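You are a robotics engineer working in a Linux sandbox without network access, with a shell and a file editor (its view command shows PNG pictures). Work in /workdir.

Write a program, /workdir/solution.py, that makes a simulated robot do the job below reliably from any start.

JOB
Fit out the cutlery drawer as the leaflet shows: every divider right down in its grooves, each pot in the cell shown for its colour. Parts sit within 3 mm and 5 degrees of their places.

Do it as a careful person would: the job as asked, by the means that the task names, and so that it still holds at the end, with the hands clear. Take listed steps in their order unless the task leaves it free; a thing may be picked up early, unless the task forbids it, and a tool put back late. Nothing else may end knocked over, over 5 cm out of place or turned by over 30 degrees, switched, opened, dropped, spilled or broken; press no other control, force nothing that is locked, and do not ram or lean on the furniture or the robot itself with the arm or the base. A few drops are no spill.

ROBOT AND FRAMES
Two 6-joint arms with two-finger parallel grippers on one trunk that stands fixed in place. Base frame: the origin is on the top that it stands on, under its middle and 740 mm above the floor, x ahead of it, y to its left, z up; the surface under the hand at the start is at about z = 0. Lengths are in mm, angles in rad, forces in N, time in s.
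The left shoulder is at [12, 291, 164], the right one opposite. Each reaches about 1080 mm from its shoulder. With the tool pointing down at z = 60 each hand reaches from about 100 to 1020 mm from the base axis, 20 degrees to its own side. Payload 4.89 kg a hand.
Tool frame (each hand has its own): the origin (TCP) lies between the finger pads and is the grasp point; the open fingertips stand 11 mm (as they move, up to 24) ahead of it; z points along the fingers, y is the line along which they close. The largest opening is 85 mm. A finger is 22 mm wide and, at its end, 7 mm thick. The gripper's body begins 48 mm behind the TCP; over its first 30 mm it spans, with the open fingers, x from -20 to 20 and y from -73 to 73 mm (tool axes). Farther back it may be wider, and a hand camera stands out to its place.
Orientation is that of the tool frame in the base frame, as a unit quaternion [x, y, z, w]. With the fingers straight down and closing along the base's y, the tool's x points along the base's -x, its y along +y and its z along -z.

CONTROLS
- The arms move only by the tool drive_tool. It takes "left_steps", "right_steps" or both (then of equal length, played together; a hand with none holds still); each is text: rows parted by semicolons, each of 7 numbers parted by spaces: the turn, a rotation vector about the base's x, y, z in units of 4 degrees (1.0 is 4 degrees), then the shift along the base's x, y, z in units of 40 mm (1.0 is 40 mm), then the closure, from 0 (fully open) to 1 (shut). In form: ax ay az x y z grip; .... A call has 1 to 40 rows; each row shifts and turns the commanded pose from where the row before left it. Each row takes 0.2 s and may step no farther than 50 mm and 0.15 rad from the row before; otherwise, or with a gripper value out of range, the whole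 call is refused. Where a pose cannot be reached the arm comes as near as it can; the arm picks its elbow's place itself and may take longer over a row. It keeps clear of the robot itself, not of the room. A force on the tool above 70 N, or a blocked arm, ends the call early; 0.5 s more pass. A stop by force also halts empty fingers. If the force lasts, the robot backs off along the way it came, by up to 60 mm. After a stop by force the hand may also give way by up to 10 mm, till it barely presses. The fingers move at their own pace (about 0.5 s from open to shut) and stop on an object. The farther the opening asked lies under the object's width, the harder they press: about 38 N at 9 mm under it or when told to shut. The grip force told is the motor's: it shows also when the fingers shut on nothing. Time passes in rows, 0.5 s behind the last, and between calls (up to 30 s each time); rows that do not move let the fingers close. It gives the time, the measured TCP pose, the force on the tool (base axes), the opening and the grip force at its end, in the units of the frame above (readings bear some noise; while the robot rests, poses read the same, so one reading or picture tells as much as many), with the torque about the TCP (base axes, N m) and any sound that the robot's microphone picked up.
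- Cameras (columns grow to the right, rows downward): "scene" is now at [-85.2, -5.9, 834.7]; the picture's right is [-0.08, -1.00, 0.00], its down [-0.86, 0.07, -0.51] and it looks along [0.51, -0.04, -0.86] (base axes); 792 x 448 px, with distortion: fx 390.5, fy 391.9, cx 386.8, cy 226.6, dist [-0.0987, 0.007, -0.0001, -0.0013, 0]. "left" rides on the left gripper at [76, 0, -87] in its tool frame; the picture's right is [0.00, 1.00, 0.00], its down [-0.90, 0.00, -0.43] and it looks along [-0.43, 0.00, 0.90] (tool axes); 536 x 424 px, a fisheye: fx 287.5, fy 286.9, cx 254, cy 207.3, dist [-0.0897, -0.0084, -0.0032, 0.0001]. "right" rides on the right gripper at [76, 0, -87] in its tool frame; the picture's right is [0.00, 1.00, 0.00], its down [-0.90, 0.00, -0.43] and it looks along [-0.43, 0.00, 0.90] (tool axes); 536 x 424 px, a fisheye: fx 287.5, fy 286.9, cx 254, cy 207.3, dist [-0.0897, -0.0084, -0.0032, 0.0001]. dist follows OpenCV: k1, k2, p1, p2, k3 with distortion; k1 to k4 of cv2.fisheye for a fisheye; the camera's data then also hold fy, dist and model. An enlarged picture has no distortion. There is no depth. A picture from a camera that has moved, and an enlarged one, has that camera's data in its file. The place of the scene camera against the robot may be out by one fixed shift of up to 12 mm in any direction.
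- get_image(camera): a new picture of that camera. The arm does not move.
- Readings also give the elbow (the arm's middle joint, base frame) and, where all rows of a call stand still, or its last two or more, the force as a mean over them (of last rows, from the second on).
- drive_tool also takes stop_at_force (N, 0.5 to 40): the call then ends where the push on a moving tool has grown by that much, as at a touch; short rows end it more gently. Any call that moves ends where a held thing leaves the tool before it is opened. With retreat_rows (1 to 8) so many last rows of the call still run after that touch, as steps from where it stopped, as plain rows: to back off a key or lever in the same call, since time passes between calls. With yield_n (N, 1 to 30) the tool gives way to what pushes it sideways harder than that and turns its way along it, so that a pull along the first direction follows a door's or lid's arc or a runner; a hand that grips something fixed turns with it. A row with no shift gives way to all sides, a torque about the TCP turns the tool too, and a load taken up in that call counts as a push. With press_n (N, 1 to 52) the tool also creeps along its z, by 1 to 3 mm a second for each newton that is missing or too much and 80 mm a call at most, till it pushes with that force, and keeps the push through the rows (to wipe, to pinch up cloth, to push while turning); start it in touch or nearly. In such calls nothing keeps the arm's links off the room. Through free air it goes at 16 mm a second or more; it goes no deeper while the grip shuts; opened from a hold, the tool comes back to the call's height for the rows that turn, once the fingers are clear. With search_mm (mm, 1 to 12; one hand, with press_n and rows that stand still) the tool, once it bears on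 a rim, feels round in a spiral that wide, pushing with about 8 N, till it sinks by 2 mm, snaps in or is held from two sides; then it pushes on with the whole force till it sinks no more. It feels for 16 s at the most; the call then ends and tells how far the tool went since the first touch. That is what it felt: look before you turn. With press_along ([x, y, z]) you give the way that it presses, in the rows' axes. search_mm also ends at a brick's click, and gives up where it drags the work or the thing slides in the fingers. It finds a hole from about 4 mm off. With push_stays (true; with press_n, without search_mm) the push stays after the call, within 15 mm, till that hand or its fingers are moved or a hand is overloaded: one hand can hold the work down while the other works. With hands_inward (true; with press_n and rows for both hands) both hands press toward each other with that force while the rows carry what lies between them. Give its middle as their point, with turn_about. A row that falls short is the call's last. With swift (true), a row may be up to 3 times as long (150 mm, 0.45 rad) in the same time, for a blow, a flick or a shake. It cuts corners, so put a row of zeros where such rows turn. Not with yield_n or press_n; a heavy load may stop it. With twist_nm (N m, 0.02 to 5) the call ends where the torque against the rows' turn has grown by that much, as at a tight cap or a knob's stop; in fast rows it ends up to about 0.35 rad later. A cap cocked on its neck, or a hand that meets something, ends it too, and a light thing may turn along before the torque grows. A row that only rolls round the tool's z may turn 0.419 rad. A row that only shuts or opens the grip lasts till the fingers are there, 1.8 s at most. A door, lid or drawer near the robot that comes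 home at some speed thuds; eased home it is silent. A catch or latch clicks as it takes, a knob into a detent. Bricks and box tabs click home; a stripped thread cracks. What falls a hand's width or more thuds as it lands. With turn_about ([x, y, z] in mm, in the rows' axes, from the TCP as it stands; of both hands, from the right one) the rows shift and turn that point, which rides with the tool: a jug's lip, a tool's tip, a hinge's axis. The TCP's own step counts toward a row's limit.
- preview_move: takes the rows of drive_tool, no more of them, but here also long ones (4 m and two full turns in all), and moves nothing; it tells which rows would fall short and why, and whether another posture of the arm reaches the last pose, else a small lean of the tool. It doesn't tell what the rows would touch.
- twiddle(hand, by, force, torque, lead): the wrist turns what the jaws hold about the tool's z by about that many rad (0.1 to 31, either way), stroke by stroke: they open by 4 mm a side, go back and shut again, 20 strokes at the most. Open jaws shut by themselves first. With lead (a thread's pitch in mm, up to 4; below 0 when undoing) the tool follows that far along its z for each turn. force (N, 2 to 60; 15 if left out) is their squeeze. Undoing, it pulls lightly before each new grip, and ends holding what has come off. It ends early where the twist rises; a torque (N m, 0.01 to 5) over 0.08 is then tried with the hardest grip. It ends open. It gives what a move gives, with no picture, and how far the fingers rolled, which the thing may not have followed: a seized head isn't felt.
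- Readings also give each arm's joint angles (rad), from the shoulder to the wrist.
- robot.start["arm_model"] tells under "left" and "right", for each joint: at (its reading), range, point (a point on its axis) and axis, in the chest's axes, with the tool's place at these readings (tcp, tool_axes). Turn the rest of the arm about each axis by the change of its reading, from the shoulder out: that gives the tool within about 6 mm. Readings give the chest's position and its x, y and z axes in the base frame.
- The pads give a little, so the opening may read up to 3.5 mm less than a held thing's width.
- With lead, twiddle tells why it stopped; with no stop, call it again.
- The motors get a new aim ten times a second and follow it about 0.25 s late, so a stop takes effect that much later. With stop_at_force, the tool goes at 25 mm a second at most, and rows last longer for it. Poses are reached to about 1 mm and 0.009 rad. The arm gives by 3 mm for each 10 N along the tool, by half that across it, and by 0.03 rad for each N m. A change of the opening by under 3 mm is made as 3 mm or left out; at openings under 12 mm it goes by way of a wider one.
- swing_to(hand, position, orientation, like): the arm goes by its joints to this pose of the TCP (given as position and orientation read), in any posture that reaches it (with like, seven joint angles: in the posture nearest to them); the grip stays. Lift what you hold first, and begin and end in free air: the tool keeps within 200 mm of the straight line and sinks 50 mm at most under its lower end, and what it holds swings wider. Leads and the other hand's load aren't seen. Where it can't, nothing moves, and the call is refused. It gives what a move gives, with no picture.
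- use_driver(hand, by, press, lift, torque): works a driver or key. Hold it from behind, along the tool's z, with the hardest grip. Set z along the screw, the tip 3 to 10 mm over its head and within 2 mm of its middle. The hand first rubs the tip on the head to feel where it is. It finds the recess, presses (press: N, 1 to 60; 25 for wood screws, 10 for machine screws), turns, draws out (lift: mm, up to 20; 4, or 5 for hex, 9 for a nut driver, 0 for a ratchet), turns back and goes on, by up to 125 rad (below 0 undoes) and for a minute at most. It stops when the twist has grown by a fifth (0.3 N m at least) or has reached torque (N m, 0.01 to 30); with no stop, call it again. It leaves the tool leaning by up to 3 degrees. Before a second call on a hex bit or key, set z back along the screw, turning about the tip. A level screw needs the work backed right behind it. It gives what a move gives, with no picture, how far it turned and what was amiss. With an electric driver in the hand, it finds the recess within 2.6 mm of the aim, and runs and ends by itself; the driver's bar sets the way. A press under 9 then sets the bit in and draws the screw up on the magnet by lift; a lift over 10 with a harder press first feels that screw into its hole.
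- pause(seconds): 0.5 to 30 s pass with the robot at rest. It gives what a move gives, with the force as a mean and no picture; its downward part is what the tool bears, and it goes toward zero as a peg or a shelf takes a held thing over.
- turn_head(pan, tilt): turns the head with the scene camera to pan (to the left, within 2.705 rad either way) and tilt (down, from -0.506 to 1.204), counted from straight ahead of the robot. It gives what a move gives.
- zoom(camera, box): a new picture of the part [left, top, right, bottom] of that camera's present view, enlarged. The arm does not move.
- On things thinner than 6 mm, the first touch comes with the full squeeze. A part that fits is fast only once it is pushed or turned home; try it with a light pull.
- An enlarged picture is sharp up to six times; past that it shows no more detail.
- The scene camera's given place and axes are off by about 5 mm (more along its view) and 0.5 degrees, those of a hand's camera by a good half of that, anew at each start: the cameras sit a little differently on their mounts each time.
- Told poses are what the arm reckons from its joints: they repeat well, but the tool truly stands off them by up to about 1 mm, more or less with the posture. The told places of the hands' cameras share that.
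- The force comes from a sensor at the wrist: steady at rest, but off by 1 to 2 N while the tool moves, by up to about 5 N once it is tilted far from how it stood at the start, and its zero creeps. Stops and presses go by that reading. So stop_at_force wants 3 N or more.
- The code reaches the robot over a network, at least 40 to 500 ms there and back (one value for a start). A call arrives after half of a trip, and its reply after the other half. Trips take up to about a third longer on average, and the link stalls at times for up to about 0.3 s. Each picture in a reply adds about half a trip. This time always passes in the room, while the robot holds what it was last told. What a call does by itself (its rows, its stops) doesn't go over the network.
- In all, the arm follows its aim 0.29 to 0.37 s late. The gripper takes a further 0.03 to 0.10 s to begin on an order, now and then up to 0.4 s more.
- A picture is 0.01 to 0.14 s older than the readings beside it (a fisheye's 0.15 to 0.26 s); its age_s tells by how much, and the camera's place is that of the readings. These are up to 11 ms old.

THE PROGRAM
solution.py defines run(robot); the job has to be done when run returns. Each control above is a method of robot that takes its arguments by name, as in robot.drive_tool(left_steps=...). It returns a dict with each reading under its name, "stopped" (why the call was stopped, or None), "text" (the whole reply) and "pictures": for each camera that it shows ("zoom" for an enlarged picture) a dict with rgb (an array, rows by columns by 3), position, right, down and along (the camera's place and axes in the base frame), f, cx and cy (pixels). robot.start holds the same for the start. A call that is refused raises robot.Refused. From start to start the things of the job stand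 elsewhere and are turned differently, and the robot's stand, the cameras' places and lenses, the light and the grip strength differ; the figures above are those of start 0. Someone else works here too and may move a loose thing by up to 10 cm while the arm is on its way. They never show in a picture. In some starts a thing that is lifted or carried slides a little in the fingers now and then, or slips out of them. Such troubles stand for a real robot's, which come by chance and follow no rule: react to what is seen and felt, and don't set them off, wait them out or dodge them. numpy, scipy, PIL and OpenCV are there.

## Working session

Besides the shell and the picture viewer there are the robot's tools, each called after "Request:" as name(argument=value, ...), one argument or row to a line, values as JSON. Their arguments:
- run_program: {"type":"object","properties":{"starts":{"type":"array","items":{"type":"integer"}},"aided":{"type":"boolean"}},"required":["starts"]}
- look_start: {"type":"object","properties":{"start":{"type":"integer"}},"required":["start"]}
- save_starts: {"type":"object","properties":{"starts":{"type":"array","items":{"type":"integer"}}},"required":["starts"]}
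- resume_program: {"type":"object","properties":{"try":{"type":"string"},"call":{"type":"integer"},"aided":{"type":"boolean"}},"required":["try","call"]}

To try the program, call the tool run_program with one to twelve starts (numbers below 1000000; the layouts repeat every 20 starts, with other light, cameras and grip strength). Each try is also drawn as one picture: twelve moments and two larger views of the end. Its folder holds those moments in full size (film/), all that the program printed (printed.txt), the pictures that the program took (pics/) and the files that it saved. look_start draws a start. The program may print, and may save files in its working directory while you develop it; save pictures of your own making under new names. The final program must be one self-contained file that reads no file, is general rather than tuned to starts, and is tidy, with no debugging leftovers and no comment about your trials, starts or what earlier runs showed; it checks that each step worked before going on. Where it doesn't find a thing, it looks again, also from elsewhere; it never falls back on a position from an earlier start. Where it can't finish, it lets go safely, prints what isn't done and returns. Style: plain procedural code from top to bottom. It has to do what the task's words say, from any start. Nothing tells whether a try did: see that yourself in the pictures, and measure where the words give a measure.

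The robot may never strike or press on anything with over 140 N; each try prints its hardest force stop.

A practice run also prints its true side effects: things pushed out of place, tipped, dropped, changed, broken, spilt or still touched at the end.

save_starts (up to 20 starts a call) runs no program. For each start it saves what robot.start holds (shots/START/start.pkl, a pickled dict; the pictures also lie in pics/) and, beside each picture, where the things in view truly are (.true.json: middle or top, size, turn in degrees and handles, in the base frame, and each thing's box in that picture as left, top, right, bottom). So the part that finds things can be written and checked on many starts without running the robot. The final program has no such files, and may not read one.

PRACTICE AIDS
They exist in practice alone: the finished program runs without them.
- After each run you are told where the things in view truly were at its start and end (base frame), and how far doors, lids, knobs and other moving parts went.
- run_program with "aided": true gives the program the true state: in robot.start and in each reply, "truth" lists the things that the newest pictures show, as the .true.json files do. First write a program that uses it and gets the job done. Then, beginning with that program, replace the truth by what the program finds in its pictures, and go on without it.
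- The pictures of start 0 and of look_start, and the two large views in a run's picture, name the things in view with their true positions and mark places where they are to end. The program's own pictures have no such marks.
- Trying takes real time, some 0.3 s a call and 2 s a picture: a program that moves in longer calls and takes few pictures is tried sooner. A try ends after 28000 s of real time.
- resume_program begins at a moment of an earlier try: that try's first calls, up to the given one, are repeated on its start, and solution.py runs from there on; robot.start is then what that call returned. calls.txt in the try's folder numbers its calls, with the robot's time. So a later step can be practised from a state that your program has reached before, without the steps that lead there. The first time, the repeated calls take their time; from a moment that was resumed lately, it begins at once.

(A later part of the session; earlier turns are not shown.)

```bash
cd /workdir && cat src/a_geometry.py src/b_motion.py
```

```text
"""Fit out a cutlery drawer as its leaflet shows.

Everything is located by fitting edge models to camera pictures. Lengths are in mm, angles in
degrees, and a pose is a 4x4 matrix in the base frame. A "thing" is a dict with a kind and a pose.
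"""
from contextlib import suppress
from itertools import islice, permutations, product
from types import SimpleNamespace

import cv2
import numpy as np
from numpy.linalg import inv, norm
from scipy.spatial.transform import Rotation

# The kit. The drawer's frame lies in the middle of its floor, x to the back and y to the left.
# A part's frame lies in its middle, x along its length and z up.
BOARD_TOP = 12
FLOOR_TOP = 20
WALL_HEIGHT = 56
LANE_WIDTH = 77.5
LANES = LANE_WIDTH * np.array([1.5, 0.5, -0.5, -1.5])
RIBS = LANE_WIDTH * np.array([-1, 0, 1])  # the lines between the lanes
SHORT_X, CROSS_X, POT_X = -40, 58, 91.5
SIZES = {
    "lengthwise divider": (247, 10, 50),
    "cross divider": (307, 10, 50),
    "short divider": (71, 10, 50),
    "green pot": (65, 54, 54),
    "white pot": (65, 54, 54),
}

SIDES = {"left": 1, "right": -1}
TRAVEL_HEIGHT = 165
STATIONS = (((0, 40, 240), 100), ((20, 0, 180), 0), ((0, -40, 220), -100))  # for views of the drawer
POT_FALL = 32  # the fingers round a pot stop on its cell's rim, so it sinks the rest of the way by itself
HANDOVER_COST = 4  # the best grip costs 0
DOUBTFUL, LIKELY, SURE, CERTAIN = 0.43, 0.5, 0.58, 0.62  # merits of a fit, which run from 0 to 1

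state = SimpleNamespace()


class Mishap(Exception):
    """A step went wrong, but another attempt may put it right."""


class Unfinished(Exception):
    """The job cannot be carried on."""


# ---------------------------------------------------------------- geometry

def frame(position=(0, 0, 0), turn=(0, 0, 0)):
    """Pose from a position and a rotation vector."""
    pose = np.eye(4)
    pose[:3, :3] = Rotation.from_rotvec(turn, degrees=True).as_matrix()
    pose[:3, 3] = position
    return pose


def turn_of(pose):
    return Rotation.from_matrix(pose[:3, :3]).as_rotvec(degrees=True)


def twist_of(pose):
    return np.r_[pose[:3, 3], turn_of(pose)]


def apply(pose, points):
    return np.asarray(points, float) @ pose[:3, :3].T + pose[:3, 3]


def raised(pose, height):
    return frame((0, 0, height)) @ pose


def approach(tool, distance):
    return tool @ frame((0, 0, -distance))


def upright_tool(position, yaw):
    return frame(position, (0, 0, yaw)) @ frame(turn=(0, 180, 0))


def as_boxes(limits):
    """Rows of (x0, x1, y0, y1, z0, z1) as an array of low and high corners."""
    return np.sort(np.array(limits, float).reshape(-1, 3, 2), axis=2).transpose(0, 2, 1)


def points_in(boxes, count=2):
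    """A grid of points through each of the boxes; with two to a side, their corners."""
    shares = np.array(list(product(np.linspace(0, 1, count), repeat=3)))
    return (boxes[:, :1] + shares * (boxes[:, 1:] - boxes[:, :1])).reshape(-1, 3)


def depth_inside(points, pose, boxes):
    """How deep each point lies inside the boxes of a body; negative outside."""
    local = apply(inv(pose), points)[:, None]
    beyond = np.maximum(boxes[:, 0] - local, local - boxes[:, 1])
    return -(norm(beyond.clip(0), axis=2) + beyond.max(2).clip(None, 0)).min(1)


def runs(flags):
    """First and one-past-last index of each run of true values."""
    steps = np.diff(np.r_[0, flags.astype(int), 0])
    return zip(np.flatnonzero(steps > 0), np.flatnonzero(steps < 0))


def carve(solids, cuts):
    """Boxes with boxes cut out of them: gives the solid boxes that remain, and their edges."""
    every = as_boxes([*solids, *cuts])
    ticks = [np.unique(every[:, :, axis]) for axis in range(3)]
    cells = np.stack(np.meshgrid(*[(t[1:] + t[:-1]) / 2 for t in ticks], indexing="ij"), -1)
    full = np.zeros(cells.shape[:3], bool)
    for index, (low, high) in enumerate(every):
        full[((cells > low) & (cells < high)).all(-1)] = index < len(solids)
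    boxes = [(*ticks[0][[i, i + 1]], *ticks[1][list(run)], *ticks[2][[k, k + 1]])
             for i, k in np.argwhere(full.any(1)) for run in runs(full[i, :, k])]
    edges = []
    for axis in range(3):
        order = np.roll([0, 1, 2], -axis)
        grid = np.pad(full, 1).transpose(order)[1:-1]
        sharp = grid[:, 1:, 1:] ^ grid[:, :-1, 1:] ^ grid[:, 1:, :-1] ^ grid[:, :-1, :-1]
        edges += [[np.roll([ticks[axis][end], ticks[order[1]][j], ticks[order[2]][k]], axis) for end in run]
                  for j, k in np.argwhere(sharp.any(0)) for run in runs(sharp[:, j, k])]
    return boxes, edges


def pot_shape():
    """A pot is rounded, so its edges show as rings and posts a little off its box."""
    boxes, _ = carve([(-30.8, 30.8, -25.3, 25.3, -26.4, 26.4)], [(-29.7, 29.7, -24.2, 24.2, -24.2, 30)])
    edges = [[(a * 31.3, b * 25.8, -20), (a * 31.3, b * 25.8, 20)] for a, b in product((-1, 1), repeat=2)]
    for (inset, z), side in product(((-0.3, 26.4), (2.9, 26.4), (1.7, -26.4), (2.8, -24.2)), (-1, 1)):
        x, y = 32.5 - inset, 27 - inset
        edges += [[(-27, side * y, z), (27, side * y, z)], [(side * x, -21.5, z), (side * x, 21.5, z)]]
    return boxes, edges


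def build_models():
    """For each kind of thing its solid boxes, its edges cut into short pieces, and where its colour shows."""
    shapes = {
        "drawer": carve([(-132, 132, -162, 162, -8, WALL_HEIGHT), (-150, -132, -175, 175, -8, 72)],
                        [(-120, 120, -150, 150, 0, 60),
                         (SHORT_X - 5.4, SHORT_X + 5.4, -152.65, 152.65, 0, 60),
                         (CROSS_X - 5.4, CROSS_X + 5.4, -154.5, 154.5, 0, 60),
                         *[(-124.5, 124.5, y - 5.4, y + 5.4, 0, 60) for y in RIBS]]),
        "lengthwise divider": carve([(-123.5, 123.5, -5, 5, -25, 25)],
                                    [(CROSS_X - 6, CROSS_X + 6, -6, 6, 0, 30),
                                     (SHORT_X - 5.4, SHORT_X + 5.4, 2.35, 6, -30, 30),
                                     (SHORT_X - 5.4, SHORT_X + 5.4, -2.35, -6, -30, 30)]),
        "cross divider": carve([(-153.5, 153.5, -5, 5, -25, 25)], [(x - 6, x + 6, -6, 6, -30, 0) for x in RIBS]),
        "short divider": carve([(-35.5, 35.5, -5, 5, -25, 25)], []),
        "green pot": pot_shape(),
        "white pot": pot_shape(),
    }
    models = {}
    for kind, (boxes, edges) in shapes.items():
        middles, halves, weights = [], [], []
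        for first, last in np.array(edges, float):
            count = max(1, int(norm(last - first) / 6))
            middles += [first + (index + 0.5) / count * (last - first) for index in range(count)]
            halves += [0.35 / count * (last - first)] * count
            weights += [min(1, 2 / np.sqrt(count))] * count
        core = np.array(list(product(np.linspace(-0.4, 0.4, 5), (-0.3, 0.3), (-0.3, 0.3))))
        models[kind] = {"boxes": as_boxes(boxes), "middles": np.array(middles), "halves": np.array(halves),
                        "weights": np.array(weights), "core": core * SIZES.get(kind, (150, 300, 0)),
                        "colour": "brown" if "divider" in kind else kind.split()[0] if "pot" in kind else "any"}
    return models


MODELS = build_models()
CUBE_TURNS = [frame(turn=turn) for turn in sorted(Rotation.create_group("O").as_rotvec(degrees=True), key=norm)]
ROLLS = np.array([frame(turn=(roll, 0, 0)) for roll in range(0, 360, 8)])
HALF_TURNS = [np.diag(signs) for signs in ((1., 1, 1, 1), (-1., -1, 1, 1), (1., -1, -1, 1), (-1., 1, -1, 1))]
SYMMETRIES = {kind: HALF_TURNS[:{"lengthwise divider": 1, "short divider": 4}.get(kind, 2)] for kind in SIZES}


def hull(kind):
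    """The boxes that a thing fills, a part's hollows included."""
    return as_boxes([np.outer(SIZES[kind], (-0.5, 0.5)).ravel()]) if kind in SIZES else MODELS[kind]["boxes"]


def fingertip(opening):
    """How far the fingertips stand ahead of the TCP."""
    return np.sqrt(57 ** 2 - (opening / 2 - 6.5) ** 2) - 33


def gripper_boxes(opening):
    """The gripper in the tool frame; the camera's housing comes last."""
    tip, pad = fingertip(opening), opening / 2
    fingers = [(-11, 11, pad, pad + 7, tip - 38, tip),
               (-9, 9, pad + 7, pad + 13, tip - 45, tip - 6),
               (-19, 19, pad + 1, pad + 31, tip - 58, tip - 39),
               (-20, 20, 0.6 * pad, 62 + 0.25 * pad, -95, tip - 55)]
    mirrored = [(x0, x1, -y0, -y1, z0, z1) for x0, x1, y0, y1, z0, z1 in fingers]
    return as_boxes([*fingers, *mirrored, (-20, 20, -30, 30, -95, -48), (-40, 40, -45, 45, -300, -80),
                     (-58, -38, -14, 14, -125, -80), (40, 100, -15, 15, -115, -75)])


# ---------------------------------------------------------------- moving

def tool_pose(hand):
    pose = frame(state.reading[hand + "_position"])
    pose[:3, :3] = Rotation.from_quat(state.reading[hand + "_orientation"]).as_matrix()
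    return pose


def opening_of(hand):
    return state.reading[hand + "_width"]


def other_hand(hand):
    return "right" if hand == "left" else "left"


def held_part(hand):
    grip = state.held[hand]
    return {"kind": grip["kind"], "pose": tool_pose(hand) @ inv(grip["pose"])}


def heading(hand, pose):
    """The tool's yaw at which the wrist stands in the middle of its range."""
    x, y, _ = apply(pose, (0, 0, -200)) - (60, 420 * SIDES[hand], 0)
    return np.degrees(np.arctan2(y, x) + SIDES[hand] * np.arcsin(min(1, 127 / np.hypot(x, y))))


def split(hand, pose):
    """A tool pose as position, lean and yaw, the yaw counted within the wrist's range."""
    lean = np.cross((0, 0, -1), pose[:3, 2])
    lean *= np.degrees(np.arctan2(norm(lean), -pose[2, 2])) / (norm(lean) + 1e-12)
    yaw, middle = turn_of(frame(turn=-lean) @ pose @ frame(turn=(0, 180, 0)))[2], heading(hand, pose)
    return np.r_[pose[:3, 3], lean[:2], middle + (yaw - middle + 180) % 360 - 180]


def wrist_turn(hand, pose):
    return split(hand, pose)[5] - heading(hand, pose)


def way_between(hand, first, last, pace, turn_pace):
    """Evenly spaced tool poses from one pose to another."""
    first, last = split(hand, first), split(hand, last)
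    count = int(max(norm((last - first)[:3]) / pace, norm((last - first)[3:]) / turn_pace)) + 1
    return [frame(step[:3], (*step[3:5], 0)) @ upright_tool((0, 0, 0), step[5])
            for step in np.linspace(first, last, count + 1)[1:]]


def rows_through(hand, poses):
    rows = [(*turn_of(pose @ inv(last)) / 4, *(pose - last)[:3, 3] / 40, state.closure[hand])
            for last, pose in zip([tool_pose(hand), *poses], poses)]
    return {hand + "_steps": "; ".join(" ".join(f"{value:.5f}" for value in row) for row in rows)}


def reachable(hand, *poses):
    """Whether the hand can go through these poses one after the other."""
    way = [tool_pose(hand)]
    for pose in poses:
        way += way_between(hand, way[-1], pose, 200, 60)
    with suppress(state.robot.Refused):
        return (all(abs(wrist_turn(hand, pose)) < 165 for pose in poses)
                and "fall short" not in state.robot.preview_move(**rows_through(hand, way[1:]))["text"])
    return False


def drive(hand, poses, **options):
    """Go through poses, one to a row; tell whether nothing stopped that."""
    start = tool_pose(hand)
    state.reading = state.robot.drive_tool(**rows_through(hand, poses), **options)
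    stopped = state.reading["stopped"] or ""
    for holder, grip in state.held.items():
        if opening_of(holder) < grip["width"] - 5 or (holder == hand and "left the tool" in stopped):
            back = (start - tool_pose(hand))[:3, 3] * (holder == hand)
            state.astray = held_part(holder)["pose"][:3, 3] + back * 70 / max(70, norm(back))  # the loss is felt late
            del state.held[holder]
            raise Mishap(f"a {grip['kind']} slipped out of the fingers")
    return not stopped


def move(hand, goal, pace=28, **options):
    """Go straight to a pose; tell whether nothing stopped that."""
    way = way_between(hand, tool_pose(hand), goal, pace, 6.5) + [goal]
    return all(drive(hand, way[first:first + 40], **options) for first in range(0, len(way), 40))


def feel_to(hand, goal, force=6, pace=5):
    """Go slowly toward a pose, up to a touch; tell whether the way was free."""
    return move(hand, goal, pace, stop_at_force=force)


def at_height(pose, height):
    return raised(pose, height - pose[2, 3])


def travel(hand, goal, height=TRAVEL_HEIGHT):
    """Go to a pose in free air, by a way that keeps above everything on the top."""
    here = tool_pose(hand)
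    if grip := state.held.get(hand):
        corners = apply(inv(grip["pose"]), points_in(hull(grip["kind"])))
        hang = max(-min(corners @ pose[2, :3]) for pose in [here, *way_between(hand, here, goal, 200, 20)])
        height = max(height, 115 + hang)
    way = [at_height(here, height)] * int(here[2, 3] < height - 5) + [at_height(goal, max(height, goal[2, 3]))]
    for pose in way + [goal] * int(goal[2, 3] < height):
        if not move(hand, pose):
            raise Mishap("the arm met something on its way")


def settle(hand, goal, half_length):
    """Bring the hand to a pose more exactly than one move does, by hops that free the joints' play."""
    for _ in range(6):
        error = inv(goal) @ tool_pose(hand)
        sway = abs(np.radians(turn_of(error)[2])) * half_length
        if abs(error[1, 3]) + sway < 0.3 and abs(error[0, 3]) < 0.5:
            break
        drive(hand, [raised(goal, 12) @ frame(turn=(0, 0, 3.5 * (sway > 0.15))), goal, goal])


def set_opening(hand, opening):
    state.closure[hand] = float(np.clip(1 - opening / 85, 0, 1))
    drive(hand, [tool_pose(hand)] * 2)


def park(hand):
    """Take a hand out to its side, clear of the work and of the scene camera's view."""
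    rest = upright_tool((560, 650 * SIDES[hand], 370), 0)
    if norm((tool_pose(hand) - rest)[:3, 3]) > 20:
        if tool_pose(hand)[2, 2] > -0.95:
            move(hand, approach(tool_pose(hand), 90))
        travel(hand, rest, 340)


def use(hand):
    """Clear the room for a hand."""
    state.hand = hand
    park(other_hand(hand))
```

```bash
cd /workdir && cat src/c_vision.py dev.py wrap.py; ls runs/041_start126; ls runs/041_start126/pics | sed -n 1,400p | tr '\n' ' ' | cut -c1-5000
```

```text
# ---------------------------------------------------------------- pictures

def make_view(camera, picture):
    """A picture with its camera's pose and the grippers that may hide things in it."""
    told = np.eye(4)
    told[:3] = np.column_stack([picture[key] for key in ("right", "down", "along", "position")])
    hands = [(tool_pose(hand), gripper_boxes(opening_of(hand))[:-1 if hand == camera else None])
             for hand in SIDES]
    image = cv2.GaussianBlur(picture["rgb"].astype(np.float32), (0, 0), 0.7)
    return dict(picture, image=image, unexplained=np.ones(image.shape[:2], np.float32),
                mount=state.mounts[camera], told=told, pose=np.eye(4), hands=hands)


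def look(camera):
    view = make_view(camera, state.robot.get_image(camera=camera)["pictures"][camera])
    if camera == "scene":
        state.scene = view
    return view


def look_from(hand, pose):
    """A view of a hand's camera from a tool pose, or from as near to it as the arm reaches."""
    for _ in range(8 * (abs(twist_of(inv(pose) @ tool_pose(hand))).max() > 5)):
        if reachable(hand, pose):
            travel(hand, pose)
            break
        pose = frame(0.12 * ((480, 200 * SIDES[hand], 260) - pose[:3, 3])) @ pose
    return look(hand)


def zoom_on(points, margin=12):
    """An enlarged view of the scene camera that shows these points."""
    pixels, size = project(state.scene, points), np.array(state.scene["image"].shape[1::-1])
    low = (pixels.min(0) - margin).clip(0, size - 30)
    box = np.r_[low, (pixels.max(0) + margin).clip(low + 30, size)]
    return make_view("scene", state.robot.zoom(camera="scene", box=box.tolist())["pictures"]["zoom"])


def eye_of(view):
    """The camera's pose: as told, corrected for its mount and for this one view."""
    return view["told"] @ view["mount"]["pose"] @ view["pose"]


def project(view, points):
    local = apply(inv(eye_of(view)), points)
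    depth = np.maximum(local[..., 2], 1e-3)
    x, y = local[..., 0] / depth, local[..., 1] / depth
    r2 = x * x + y * y + 1e-12
    if view.get("model") == "fisheye":
        angle = np.arctan(np.sqrt(r2))
        scale = angle * np.polyval([*view["dist"][::-1], 1], angle * angle) / np.sqrt(r2)
        x, y = x * scale, y * scale
    elif "dist" in view:
        k1, k2, p1, p2, k3 = view["dist"]
        scale = np.polyval([k3, k2, k1, 1], np.minimum(r2, 3))
        x, y = (x * scale + 2 * p1 * x * y + p2 * (r2 + 2 * x * x),
                y * scale + 2 * p2 * x * y + p1 * (r2 + 2 * y * y))
    return np.stack([view["cx"] + view["f"] * x, view["cy"] + view.get("fy", view["f"]) * y], -1)


def in_picture(view, pixels, margin=5):
    inside = ((pixels > margin) & (pixels < np.array(view["image"].shape[1::-1]) - margin)).all(-1)
    if view.get("model") == "fisheye":
        inside &= norm(pixels - (view["cx"], view["cy"]), axis=-1) < 0.9 * view["f"]
    return inside


def sample(view, pixels):
    """Colours at a two-dimensional array of pixel positions."""
    return cv2.remap(view["image"], pixels.astype(np.float32), None, cv2.INTER_LINEAR,
                     borderMode=cv2.BORDER_REPLICATE)


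def pick(view, values, pixels, outside):
    """Entries of a picture-sized array at pixel positions."""
    shown = in_picture(view, pixels)
    columns, rows = np.moveaxis(np.round(pixels * shown[..., None]).astype(int), -1, 0)
    return np.where(shown, values[rows, columns], outside)


def in_sight(view, points, things):
    """Which points lie in the picture with no thing and no gripper in front of them."""
    seen = in_picture(view, project(view, points))
    eye = eye_of(view)[:3, 3]
    for pose, boxes in view["hands"] + [(t["pose"], MODELS[t["kind"]]["boxes"]) for t in things]:
        start = apply(inv(pose), points[seen])
        ray = apply(inv(pose), eye) - start
        length = norm(ray, axis=1, keepdims=True)
        cuts = (boxes[None] - start[:, None, None]) * (length / (ray + 1e-9))[:, None, None]
        enters, leaves = cuts.min(2).max(2).clip(0), np.minimum(cuts.max(2).min(2), length)
        seen[seen] = (leaves - enters).clip(0).sum(1) < 0.3
    return seen


# ---------------------------------------------------------------- fitting edge models

def find_edges(view, thing, others, reach):
    """Look across each visible edge piece of a thing for the real edge, up to reach mm away.

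    Gives the pieces' places, how their picture moves with them (px per mm), the real edges'
    offsets (px), how distinct these are (0 to 1) and the pieces' indices in the model.
    """
    model = MODELS[thing["kind"]]
    points = apply(thing["pose"], model["middles"])
    halves = model["halves"] @ thing["pose"][:3, :3].T
    along = project(view, points + halves) - project(view, points - halves)
    seen = in_sight(view, points, [thing, *others]) & (norm(along, axis=1) > 1.2)
    points, along = points[seen], along[seen]
    if not len(points):
        return points, points, *np.zeros((3, 0), int)
    across = along[:, ::-1] * (-1, 1) / norm(along, axis=1, keepdims=True)
    pixels = project(view, points)
    slope = ((project(view, points[:, None] + 0.1 * np.eye(3)) - pixels[:, None]) * across[:, None]).sum(2) / 0.1
    reach_px = np.clip(reach * norm(slope, axis=1, keepdims=True), 1.5, 24)
    offsets = np.arange(-np.ceil(reach_px.max()) - 2, np.ceil(reach_px.max()) + 2.1, 0.5)
    lines = pixels[:, None] + offsets[:, None] * across[:, None]
    profile = np.mean([sample(view, lines + s * along[:, None]) for s in np.linspace(-0.5, 0.5, 5)], axis=0)
    step = norm(profile[:, 4:] - profile[:, :-4], axis=2) + 1e-6
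    before, here, after, offsets = step[:, :-2], step[:, 1:-1], step[:, 2:], offsets[3:-3]
    peaks = (here >= after) & (here > before) & (abs(offsets) <= reach_px)
    merit = peaks * np.sqrt(here) * np.exp(-(offsets / reach_px) ** 2)
    best = np.arange(len(points)), merit.argmax(1)
    fraction = (after - before) / np.maximum(4 * here - 2 * before - 2 * after, 1e-6)
    contrast = here / (norm(profile[:, 3:-3], axis=2) + 40)
    distinct = np.clip((contrast[best] - 0.015) / 0.06, 0, 1) * peaks[best]
    return points, slope, offsets[best[1]] + 0.5 * fraction[best].clip(-1, 1), distinct, np.flatnonzero(seen)


def refine(views, things, free, reaches, others=()):
    """Fit the things' edges to the views by moving the free items.

    Each free item (a thing, a view or a camera mount) comes with its expected pose and with how
    far it may be off that, in three shifts and three turns. Others only hide what lies behind them.
    """
    stiffness = 1 / np.concatenate([spread for _, _, spread in free]) ** 2
    total = np.concatenate([twist_of(inv(expected) @ item["pose"]) for item, expected, _ in free])
    for reach in reaches:
        rows, offsets, weights, widths = [], [], [], []
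        for view, thing in product(views, things):
            rest = [other for other in (*things, *others) if other is not thing]
            points, slope, offset, distinct, _ = find_edges(view, thing, rest, reach)
            row = np.zeros((len(points), len(free), 6))
            for index, (item, _, _) in enumerate(free):
                if item is thing or item is view or item is view["mount"]:
                    pose, sign = (thing["pose"], 1) if item is thing else (eye_of(view), -1)
                    lever = np.radians(np.cross(points - pose[:3, 3], slope))
                    row[:, index] = sign * np.hstack([slope @ pose[:3, :3], lever @ pose[:3, :3]])
            rows.append(row.reshape(-1, len(total)))
            offsets.append(offset)
            weights.append(distinct)
            widths.append(np.maximum(0.4, 0.25 * reach * norm(slope, axis=1)))
        rows, offsets, weights, widths = map(np.concatenate, (rows, offsets, weights, widths))
        change = np.zeros(len(total))
        for loosened in (3, 2, 1.4, 1, 1):
            trust = weights / (1 + ((offsets - rows @ change) / (loosened * widths)) ** 2) / (0.6 + widths ** 2)
            change = np.linalg.solve(rows.T * trust @ rows + np.diag(stiffness),
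                                     rows.T @ (trust * offsets) - stiffness * total)
        total += change
        for (item, expected, _), twist in zip(free, total.reshape(-1, 6)):
            item["pose"] = expected @ frame(twist[:3], twist[3:])


def rated(views, thing, others=()):
    """The thing with its support, the share of its visible edges that the views confirm, and its evidence.

    Its weakest support is that of the edges along one of its three axes alone.
    """
    model = MODELS[thing["kind"]]
    confirmed, visible = np.zeros((2, 3))
    for view in views:
        points, slope, offset, distinct, pieces = find_edges(view, thing, others, 1.2)
        weights = model["weights"][pieces] * pick(view, view["unexplained"], project(view, points), 1)
        along = model["halves"][pieces] != 0
        confirmed += weights * distinct * np.exp(-offset ** 2 / (1 + (0.7 * norm(slope, axis=1)) ** 2)) @ along
        visible += weights @ along
    return dict(thing, support=confirmed.sum() / (visible.sum() + 4), weakest=min((confirmed + 0.5) / (visible + 1.5)),
                evidence=confirmed.sum() - 0.35 * visible.sum())


def explain(views, things):
    """Mark the edges of known things in the views, so that nothing else is fitted to them."""
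    for view, thing in product(views, things):
        model = MODELS[thing["kind"]]
        seen = in_sight(view, apply(thing["pose"], model["middles"]), things)
        ends = [apply(thing["pose"], (model["middles"] + side * model["halves"])[seen]) for side in (-1.5, 1.5)]
        strokes = np.round(project(view, np.stack(ends, 1))).astype(np.int32)
        cv2.polylines(view["unexplained"], list(strokes), False, 0.1, 2)


# ---------------------------------------------------------------- searching

def edge_field(view, blur):
    """Complex map of edges: its size tells how distinct they are, half its angle their normal."""
    logs = np.log(view["image"] + 25)
    doubled = ((cv2.Sobel(logs, -1, 1, 0) + 1j * cv2.Sobel(logs, -1, 0, 1)) ** 2).sum(2)
    field = doubled / (abs(doubled) + 0.15) * view["unexplained"]
    return cv2.GaussianBlur(field.real, (0, 0), blur) + 1j * cv2.GaussianBlur(field.imag, (0, 0), blur)


def variations(pose, *steps):
    """The pose shifted and turned by every combination of steps along and about its own axes."""
    return [pose @ frame(step[:3], step[3:]) for step in product(*steps)]


def apply_each(poses, points):
    return points @ poses[:, :3, :3].transpose(0, 2, 1) + poses[:, None, :3, 3]


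def edge_match(view, middles, halves, blur):
    """From -1 to 1: how well the view shows an edge along each short piece, give or take blur mm."""
    first, last = project(view, middles - halves), project(view, middles + halves)
    distance = norm(middles - eye_of(view)[:3, 3], axis=-1).mean() if middles.size else 1e3
    field = pick(view, edge_field(view, blur * view["f"] / distance), (first + last) / 2, 0)
    return -(field * np.exp(-2j * np.angle((last - first) @ (1, 1j)))).real


def best_apart(scores, marks, gap, count):
    """Indices of the best scores whose marks lie at least a gap apart."""
    scores, chosen = scores.copy(), []
    while len(chosen) < count and scores.max(initial=-np.inf) > -np.inf:
        chosen.append(scores.argmax())
        scores[norm(marks - marks[chosen[-1]], axis=2).max(1) < gap] = -np.inf
    return chosen


def best_fit(views, kind, guesses, spread, reach, others=(), tries=3):
    """Fit a thing from the guesses that match best, and give the fit with the most support."""
    guesses, model = np.array(guesses), MODELS[kind]
    middle = {"kind": kind, "pose": guesses[len(guesses) // 2]}
    match = np.zeros(len(guesses))
    for view in views:
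        seen = in_sight(view, apply(middle["pose"], model["middles"]), [middle, *others])
        halves = model["halves"][seen] @ guesses[:, :3, :3].transpose(0, 2, 1)
        middles = apply_each(guesses, model["middles"][seen])
        match += edge_match(view, middles, halves, reach / 2) @ model["weights"][seen]
    fits = []
    for index in best_apart(match, apply_each(guesses, model["middles"][::9]), 1.7 * reach, tries):
        thing = {"kind": kind, "pose": guesses[index]}
        refine(views, [thing], [(thing, thing["pose"], spread)], np.geomspace(1.5 * reach, 1.2, 4), others)
        fits.append(rated(views, thing, others))
    return max(fits, key=lambda thing: thing["support"])


def colour_likeness(colours, name):
    """From 0 to 1: how well white-balanced colours match a material."""
    red, green, blue = np.moveaxis(colours + 6, -1, 0)
    warm, verdant = (red - blue) / (red + blue), (2 * green - red - blue) / (2 * green + red + blue)
    margin = {
        "any": np.ones_like(warm),
        "green": (verdant - 0.09) / 0.06,
        "orange": ((red - green) / (red + green) - 0.17) / 0.06,
        "white": np.minimum(0.085 - abs(warm), 0.06 - abs(verdant)) / 0.05,
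        "brown": np.minimum(np.interp(warm, (0.03, 0.15, 0.45), (-0.5, 0.25, 0.5)), (0.06 - verdant) / 0.05),
    }[name]
    return np.clip(0.5 + margin, 0.02, 1)


def colour_seen(view, pixels, name):
    return pick(view, colour_likeness(view["image"] / view["mount"]["white"], name), pixels, 0.5)


def sweep(views, kind, rest, radius, cell):
    """Shift a thing level from a resting pose, and turn it, to where its edges and colour show.

    Gives the scores and poses of the peaks, the best first.
    """
    model = MODELS[kind]
    pieces, ways = (model[key][::2] @ rest[:3, :3].T for key in ("middles", "halves"))
    core, weights = model["core"] @ rest[:3, :3].T, model["weights"][::2].astype(np.float32)
    points = np.vstack([pieces, core])
    heights, levels = np.unique(np.round(points[:, 2] / 1.25) * 1.25, return_inverse=True)
    reach, margin = int(radius / cell), int(norm(points[:, :2], axis=1).max() / cell) + 1
    axis = np.arange(-reach - margin, reach + margin + 1) * cell
    volume = np.stack(np.meshgrid(heights, axis, axis, indexing="ij")[::-1], -1) + rest[:3, 3]
    level, upright, likeness = (np.zeros(volume.shape[:3], t) for t in (np.complex64, np.float32, np.float32))
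    for view in views:
        pixels = project(view, volume)
        blur = 0.6 * cell * view["f"] / norm(eye_of(view)[:3, 3] - rest[:3, 3])
        field = pick(view, edge_field(view, blur), pixels, 0)
        up, left, ahead = np.gradient(pixels @ (1, 1j))
        normal = np.sqrt(field).conj()
        level += abs(field) * np.exp(2j * np.arctan2((normal * left).real, (normal * ahead).real))
        upright -= (field * np.exp(-2j * np.angle(up))).real
        likeness += colour_seen(view, pixels, model["colour"]) / len(views)
    best, best_yaw = np.zeros((2, 2 * reach + 1, 2 * reach + 1))
    for yaw in np.linspace(0, 180, 4 * (margin // 2), endpoint=False):
        turn = np.exp(1j * np.radians(yaw))
        corners = np.round(points[:, :2] @ (1, 1j) * turn / cell) + margin * (1 + 1j)
        windows = [np.s_[k, int(c.imag):int(c.imag) + len(best), int(c.real):int(c.real) + len(best)]
                   for k, c in zip(levels, corners)]
        phases = np.exp(-2j * np.angle(ways[:, :2] @ (1, 1j) * turn)).astype(np.complex64)
        score = sum(weight * (upright[window] if abs(way[2]) > 0.1 else -(level[window] * phase).real)
                    for window, way, phase, weight in zip(windows, ways, phases, weights))
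        score *= (sum(likeness[window] for window in windows[len(pieces):]) / len(core)) ** 2
        best_yaw[score > best] = yaw
        best = np.maximum(best, score)
    peaks = np.argwhere((best == cv2.dilate(best, np.ones((5, 5)))) & (best > 0))
    found = [(best[row, column] / len(views) / weights.sum(),
              frame(rest[:3, 3] + cell * np.array([column - reach, row - reach, 0]), (0, 0, best_yaw[row, column]))
              @ frame(turn=turn_of(rest))) for row, column in peaks]
    return sorted(found, key=lambda entry: -entry[0])
import pickle, glob, time, sys
src=''.join(open(f).read() for f in sorted(glob.glob('/workdir/src/[a-y]_*.py')))
exec(compile(src,'prog','exec'),globals())
if 'tool_pose' not in globals():
    def tool_pose(hand):
        pose=np.eye(4); pose[:3,:3]=Rotation.from_quat(state.reading[hand+'_orientation']).as_matrix(); pose[:3,3]=state.reading[hand+'_position']; return pose
    def opening_of(hand): return state.reading[hand+'_width']
from sheet import sheet
def note(*a,**k): pass
np.set_printoptions(precision=2,suppress=True,linewidth=200)
def fresh(): state.mounts={c:dict(pose=np.eye(4),white=np.ones(3,np.float32)) for c in ('scene','left','right')}
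def load(s):
    d='runs/%s_start%d'%('011' if s<10 else '012',s)
    L=pickle.load(open(d+'/log.pkl','rb')); T=pickle.load(open(d+'/truth.pkl','rb')); fresh(); V=[]
    for l in L:
        state.reading=l['r']; V.append(make_view(l['hand'],l['pic'])); V[-1]['truth']=l['truth']; V[-1]['cam']=l['hand']
    return V,T
def twist(p): return np.r_[p[:3,3],turn_of(p)]
def draw(view,things,scale=1,text=''):
    im=cv2.resize(np.ascontiguousarray(view['rgb'][:,:,::-1]),None,fx=scale,fy=scale,interpolation=cv2.INTER_CUBIC)
    for t in things:
        P=apply(t['pose'],MODELS[t['kind']]['middles']); P=P[in_sight(view,P,things)]
        for u in project(view,P): cv2.circle(im,tuple(np.round(((u+.5)*scale-.5)*16).astype(int)),14,(0,0,255) if t['kind']!='drawer' else (255,0,0),-1,cv2.LINE_AA,4)
    if text: cv2.putText(im,text,(5,22),0,0.7,(0,255,255),2)
    return im
def calibrated(s):
    V,T=load(s); m,D=pickle.load(open('cal.pkl','rb'))[s]; state.mounts=m; state.drawer=D; state.places=[]
    for v in V:
        for c in m:
            if v['mount'] is not m[c] and v['cam']==c: v['mount']=m[c]
    return V,T
def tilt_of(p): return np.degrees(np.arccos(np.clip(p[2,2],-1,1)))
def yaw_of(p): return np.degrees(np.arctan2(p[1,0],p[0,0]))
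def err(fit,T):
    c=[t for t in T if t['name']==fit['kind']]; t=min(c,key=lambda t:norm(t['centre']-fit['pose'][:3,3]))
    ty=t['yaw']+(90 if 'length' in t['name'] else 0)
    return np.r_[fit['pose'][:3,3]-t['centre'],(yaw_of(fit['pose'])-ty+(180 if 'length' in t['name'] else 90))%(360 if 'length' in t['name'] else 180)-(180 if 'length' in t['name'] else 90),tilt_of(fit['pose'])-t['tilt']]
def notes(run):
    N=pickle.load(open(glob.glob('/workdir/runs/'+run+'*')[0]+'/notes.pkl','rb')) if not run[-1].isdigit() or '_' not in run else pickle.load(open('/workdir/runs/'+run+'/notes.pkl','rb'))
    return N
def open_note(n):
    state.drawer=n['drawer']; state.places=n['places'] if 'places' in n else [dict(kind=k,pose=p,filled=True) for k,p in n['placed']]; state.loose=n['loose']
    for v in n['views']:
        v['rgb']=cv2.imdecode(v['jpg'],1); v['image']=cv2.GaussianBlur(v['rgb'].astype(np.float32),(0,0),0.7); v['unexplained']=np.ones(v['image'].shape[:2],np.float32)
    state.leaflet_y=n.get('leaflet_y') or [t['centre'][1]-state.drawer['pose'][1,3] for t in (n['truth'] or [])+[dict(name='leaflet',centre=[0,60+state.drawer['pose'][1,3]])] if 'leaflet' in t['name']][0]
    return n['views']


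# ======== dev wrapper ========
import pickle, time, traceback
_log = open("log.txt", "w"); _notes = []; _t0 = time.process_time()
np.set_printoptions(legacy="1.25", precision=2, suppress=True, linewidth=250)
_truth = [None]
def _err(fit):
    T = _truth[0]
    if not T: return ""
    T = T["things"] if isinstance(T, dict) else T
    c = [t for t in T if t["name"] == fit["kind"]]
    if not c: return "no truth"
    p = fit["pose"]; t = min(c, key=lambda t: norm(t["centre"] - p[:3, 3]))
    return "err %s true yaw %s tilt %s" % ((p[:3, 3] - t["centre"]).round(1), t["yaw"], t["tilt"])
def _slim(v):
    d = {k: x for k, x in v.items() if k not in ("image", "rgb", "unexplained")}
    d["mount"] = dict(v["mount"]); d["jpg"] = cv2.imencode(".jpg", v["rgb"], [1, 96, cv2.IMWRITE_JPEG_SAMPLING_FACTOR, cv2.IMWRITE_JPEG_SAMPLING_FACTOR_444])[1]
    return d
def note(tag, *a, things=(), views=(), hand=None):
    print("[%d] %s t=%.0f call %d cpu %.0f:" % (len(_notes), tag, state.reading["time"], _Spy.n, time.process_time() - _t0), *a, file=_log)
    for f in things:
        p = f["pose"]
        print("     ", f["kind"][:6], p[:3, 3].round(1), "yaw %.1f tilt %.1f" % (np.degrees(np.arctan2(p[1, 0], p[0, 0])), np.degrees(np.arccos(min(1, p[2, 2])))),
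              *["%s %.2f" % (k, f[k]) for k in ("support", "colour", "merit") if k in f], _err(f), file=_log)
    _log.flush()
    _notes.append(dict(tag=tag, things=[dict(t) for t in things], views=[_slim(v) for v in views], truth=_truth[0],
                       drawer=dict(getattr(state, "drawer", {})), places=[dict(p) for p in state.places], astray=state.astray, leaflet_y=getattr(state, "leaflet_y", None), loose=[dict(t) for t in state.loose], held=dict(state.held),
                       tools={h: tool_pose(h) for h in SIDES}))
    pickle.dump({k: v for k, v in vars(state).items() if k not in ("robot", "reading", "scene")}, open("state%04d.pkl" % _Spy.n, "wb")) if tag in ("grip", "mishap", "survey") else 0
class _Spy:
    n = 0
    def __init__(s, r): s.r = r; s.start = r.start; s.Refused = r.Refused; _truth[0] = r.start.get("truth")
    def __getattr__(s, name):
        def call(**k):
            _Spy.n += 1
            r = getattr(s.r, name)(**k)
            if r.get("truth") and name in ("get_image", "zoom"):
                new = r["truth"]["things"] if isinstance(r["truth"], dict) else r["truth"]
                if name == "get_image" or not _truth[0]: _truth[0] = new
            if name == "drive_tool":
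                h = "left" if "left_steps" in k else "right"
                odd = [l for l in r["text"].split("\n") if "out of reach" in l or "sound" in l.lower() or "heard" in l]
                st = r["stopped"] or ""
                if odd or (st and "as much as was asked" not in st): print("   !", _Spy.n, r["time"], h, r[h + "_position"], r[h + "_width"], st[:160], [o[:200] for o in odd], file=_log)
            return r
        return call
_run = run
def run(robot):
    try: _run(_Spy(robot))
    except Exception:
        print(traceback.format_exc()[-250:]); print(traceback.format_exc(), file=_log)
    finally:
        print("end t=%.0f calls %d cpu %.0f placed %d" % (state.reading["time"], _Spy.n, time.process_time() - _t0, sum(p["filled"] for p in state.places)))
        _log.flush(); pickle.dump(_notes, open("notes.pkl", "wb"))
calls.txt
film
film.png
pics
printed.txt
solution.py
000_left.json 000_left.png 000_right.json 000_right.png 000_scene.json 000_scene.png 005_scene.json 005_scene.png 006_zoom.json 006_zoom.png 007_zoom.json 007_zoom.png 008_scene.json 008_scene.png 009_zoom.json 009_zoom.png 010_zoom.json 010_zoom.png 014_right.json 014_right.png 017_right.json 017_right.png 021_right.json 021_right.png 028_left.json 028_left.png 031_left.json 031_left.png 035_left.json 035_left.png 039_zoom.json 039_zoom.png 044_left.json 044_left.png 047_left.json 047_left.png 051_left.json 051_left.png 059_left.json 059_left.png 071_left.json 071_left.png 072_zoom.json 072_zoom.png 075_right.json 075_right.png 092_left.json 092_left.png 093_zoom.json 093_zoom.png 094_right.json 094_right.png 104_left.json 104_left.png 116_left.json 116_left.png 117_zoom.json 117_zoom.png 120_right.json 120_right.png 133_left.json 133_left.png 134_zoom.json 134_zoom.png 135_right.json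 135_right.png 145_left.json 145_left.png 156_left.json 156_left.png 157_zoom.json 157_zoom.png 161_right.json 161_right.png 174_left.json 174_left.png 175_zoom.json 175_zoom.png 176_right.json 176_right.png 186_left.json 186_left.png 197_left.json 197_left.png 198_zoom.json 198_zoom.png 210_left.json 210_left.png 211_zoom.json 211_zoom.png 218_right.json 218_right.png 221_right.json 221_right.png 224_right.json 224_right.png 231_right.json 231_right.png 242_right.json 242_right.png 243_zoom.json 243_zoom.png 254_right.json 254_right.png 255_zoom.json 255_zoom.png 270_right.json 270_right.png 271_zoom.json 271_zoom.png 278_right.json 278_right.png 288_right.json 288_right.png 289_zoom.json 289_zoom.png 302_right.json 302_right.png 303_zoom.json 303_zoom.png 317_right.json 317_right.png 327_right.json 327_right.png 328_zoom.json 328_zoom.png 336_right.json 336_right.png 337_zoom.json 337_zoom.png 345_right.json 345_right.png 346_zoom.json 346_zoom.png 353_right.json 353_right.png 363_right.json 363_right.png 364_zoom.json 364_zoom.png 376_right.json 376_right.png 377_zoom.json 377_zoom.png 383_right.json 383_right.png 389_right.json 389_right.png 392_right.json 392_right.png 395_right.json 395_right.png 398_zoom.json 398_zoom.png 405_right.json 405_right.png 415_right.json 415_right.png 416_zoom.json 416_zoom.png 425_right.json 425_right.png 426_zoom.json 426_zoom.png 432_right.json 432_right.png 442_right.json 442_right.png 443_zoom.json 443_zoom.png 444_scene.json 444_scene.png 455_right.json 455_right.png 458_right.json 458_right.png 461_right.json 461_right.png 465_zoom.json 465_zoom.png 471_right.json 471_right.png 482_right.json 482_right.png 483_zoom.json 483_zoom.png 494_right.json 494_right.png 495_zoom.json 495_zoom.png 496_scene.json 496_scene.png 507_right.json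 507_right.png 510_right.json 510_right.png 513_right.json 513_right.png 516_zoom.json 516_zoom.png 523_right.json 523_right.png 533_right.json 533_right.png 534_zoom.json 534_zoom.png 535_scene.json 535_scene.png 546_right.json 546_right.png 549_right.json 549_right.png 552_right.json 552_right.png 555_zoom.json 555_zoom.png 562_right.json 562_right.png 572_right.json 572_right.png 573_zoom.json 573_zoom.png 574_scene.json 574_scene.png 585_right.json 585_right.png 588_right.json 588_right.png 591_right.json 591_right.png 594_zoom.json 594_zoom.png 601_right.json 601_right.png 611_right.json 611_right.png 612_zoom.json 612_zoom.png 613_scene.json 613_scene.png 624_right.json 624_right.png 627_right.json 627_right.png 630_right.json 630_right.png 633_zoom.json 633_zoom.png 640_right.json 640_right.png 650_right.json 650_right.png 651_zoom.json 651_zoom.png 652_scene.json 652_scene.png 663_right.json 663_right.png 666_right.json 666_right.png 669_right.json 669_right.png 672_zoom.json 672_zoom.png 679_right.json 679_right.png 689_right.json 689_right.png 690_zoom.json 690_zoom.png 691_scene.json 691_scene.png 702_right.json 702_right.png 705_right.json 705_right.png 708_right.json 708_right.png 711_zoom.json 711_zoom.png 717_right.json 717_right.png 728_right.json 728_right.png 729_zoom.json 729_zoom.png 730_scene.json 730_scene.png 741_right.json 741_right.png 744_right.json 744_right.png 747_right.json 747_right.png 750_zoom.json 750_zoom.png 756_right.json 756_right.png 767_right.json 767_right.png 768_zoom.json 768_zoom.png 769_scene.json 769_scene.png 780_right.json 780_right.png 783_right.json 783_right.png 786_right.json 786_right.png 789_zoom.json 789_zoom.png 795_right.json 795_right.png 806_right.json 806_right.png 807_zoom.json 807_zoom.png 808_scene.json 808_scene.png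 814_right.json 814_right.png 817_right.json 817_right.png 820_right.json 820_right.png 823_zoom.json 823_zoom.png 829_right.json 829_right.png 840_right.json 840_right.png 841_zoom.json 841_zoom.png 842_scene.json 842_scene.png 853_right.json 853_right.png 856_right.json 856_right.png 859_right.json 859_right.png 862_zoom.json 862_zoom.png 868_right.json 868_right.png 879_right.json 879_right.png 880_zoom.json 880_zoom.png 881_scene.json 881_scene.png 
```

```bash
cd /workdir && export OMP_NUM_THREADS=1; ls runs | grep -E "start(6|26|46|106|126)$"; python - <<'E'
from PIL import Image
import numpy as np
a=[Image.open(f'runs/041_start126/pics/{n}.png').convert('RGB') for n in ('353_right','218_right','221_right','224_right')]
W=Image.new('RGB',(536*3,424*2+0))
W.paste(a[0].resize((1072,848),Image.BICUBIC),(0,0))
W.paste(a[1],(1072,0));W.paste(a[3],(1072,424))
W.save('v/a.png')
E
sed -n 345,365p runs/041_start126/calls.txt | cut -c1-220
```

```text
007_start6
008_start6
010_start6
011_start6
018_start26
021_start26
021_start46
022_start6
028_start6
034_start106
041_start126
345 553.3 s get_image
346 554.6 s drive_tool
347 554.6 s preview_move
348 555.8 s drive_tool
349 560.3 s drive_tool
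350 560.4 s get_image
351 560.5 s preview_move
352 565.0 s drive_tool
353 565.1 s get_image
354 565.2 s preview_move
355 569.8 s drive_tool
356 569.9 s get_image
357 575.1 s drive_tool
358 579.7 s drive_tool
359 579.7 s zoom
360 609.8 s preview_move
361 609.9 s preview_move
362 613.8 s drive_tool
363 615.0 s drive_tool
364 616.3 s drive_tool
365 616.4 s get_image
```

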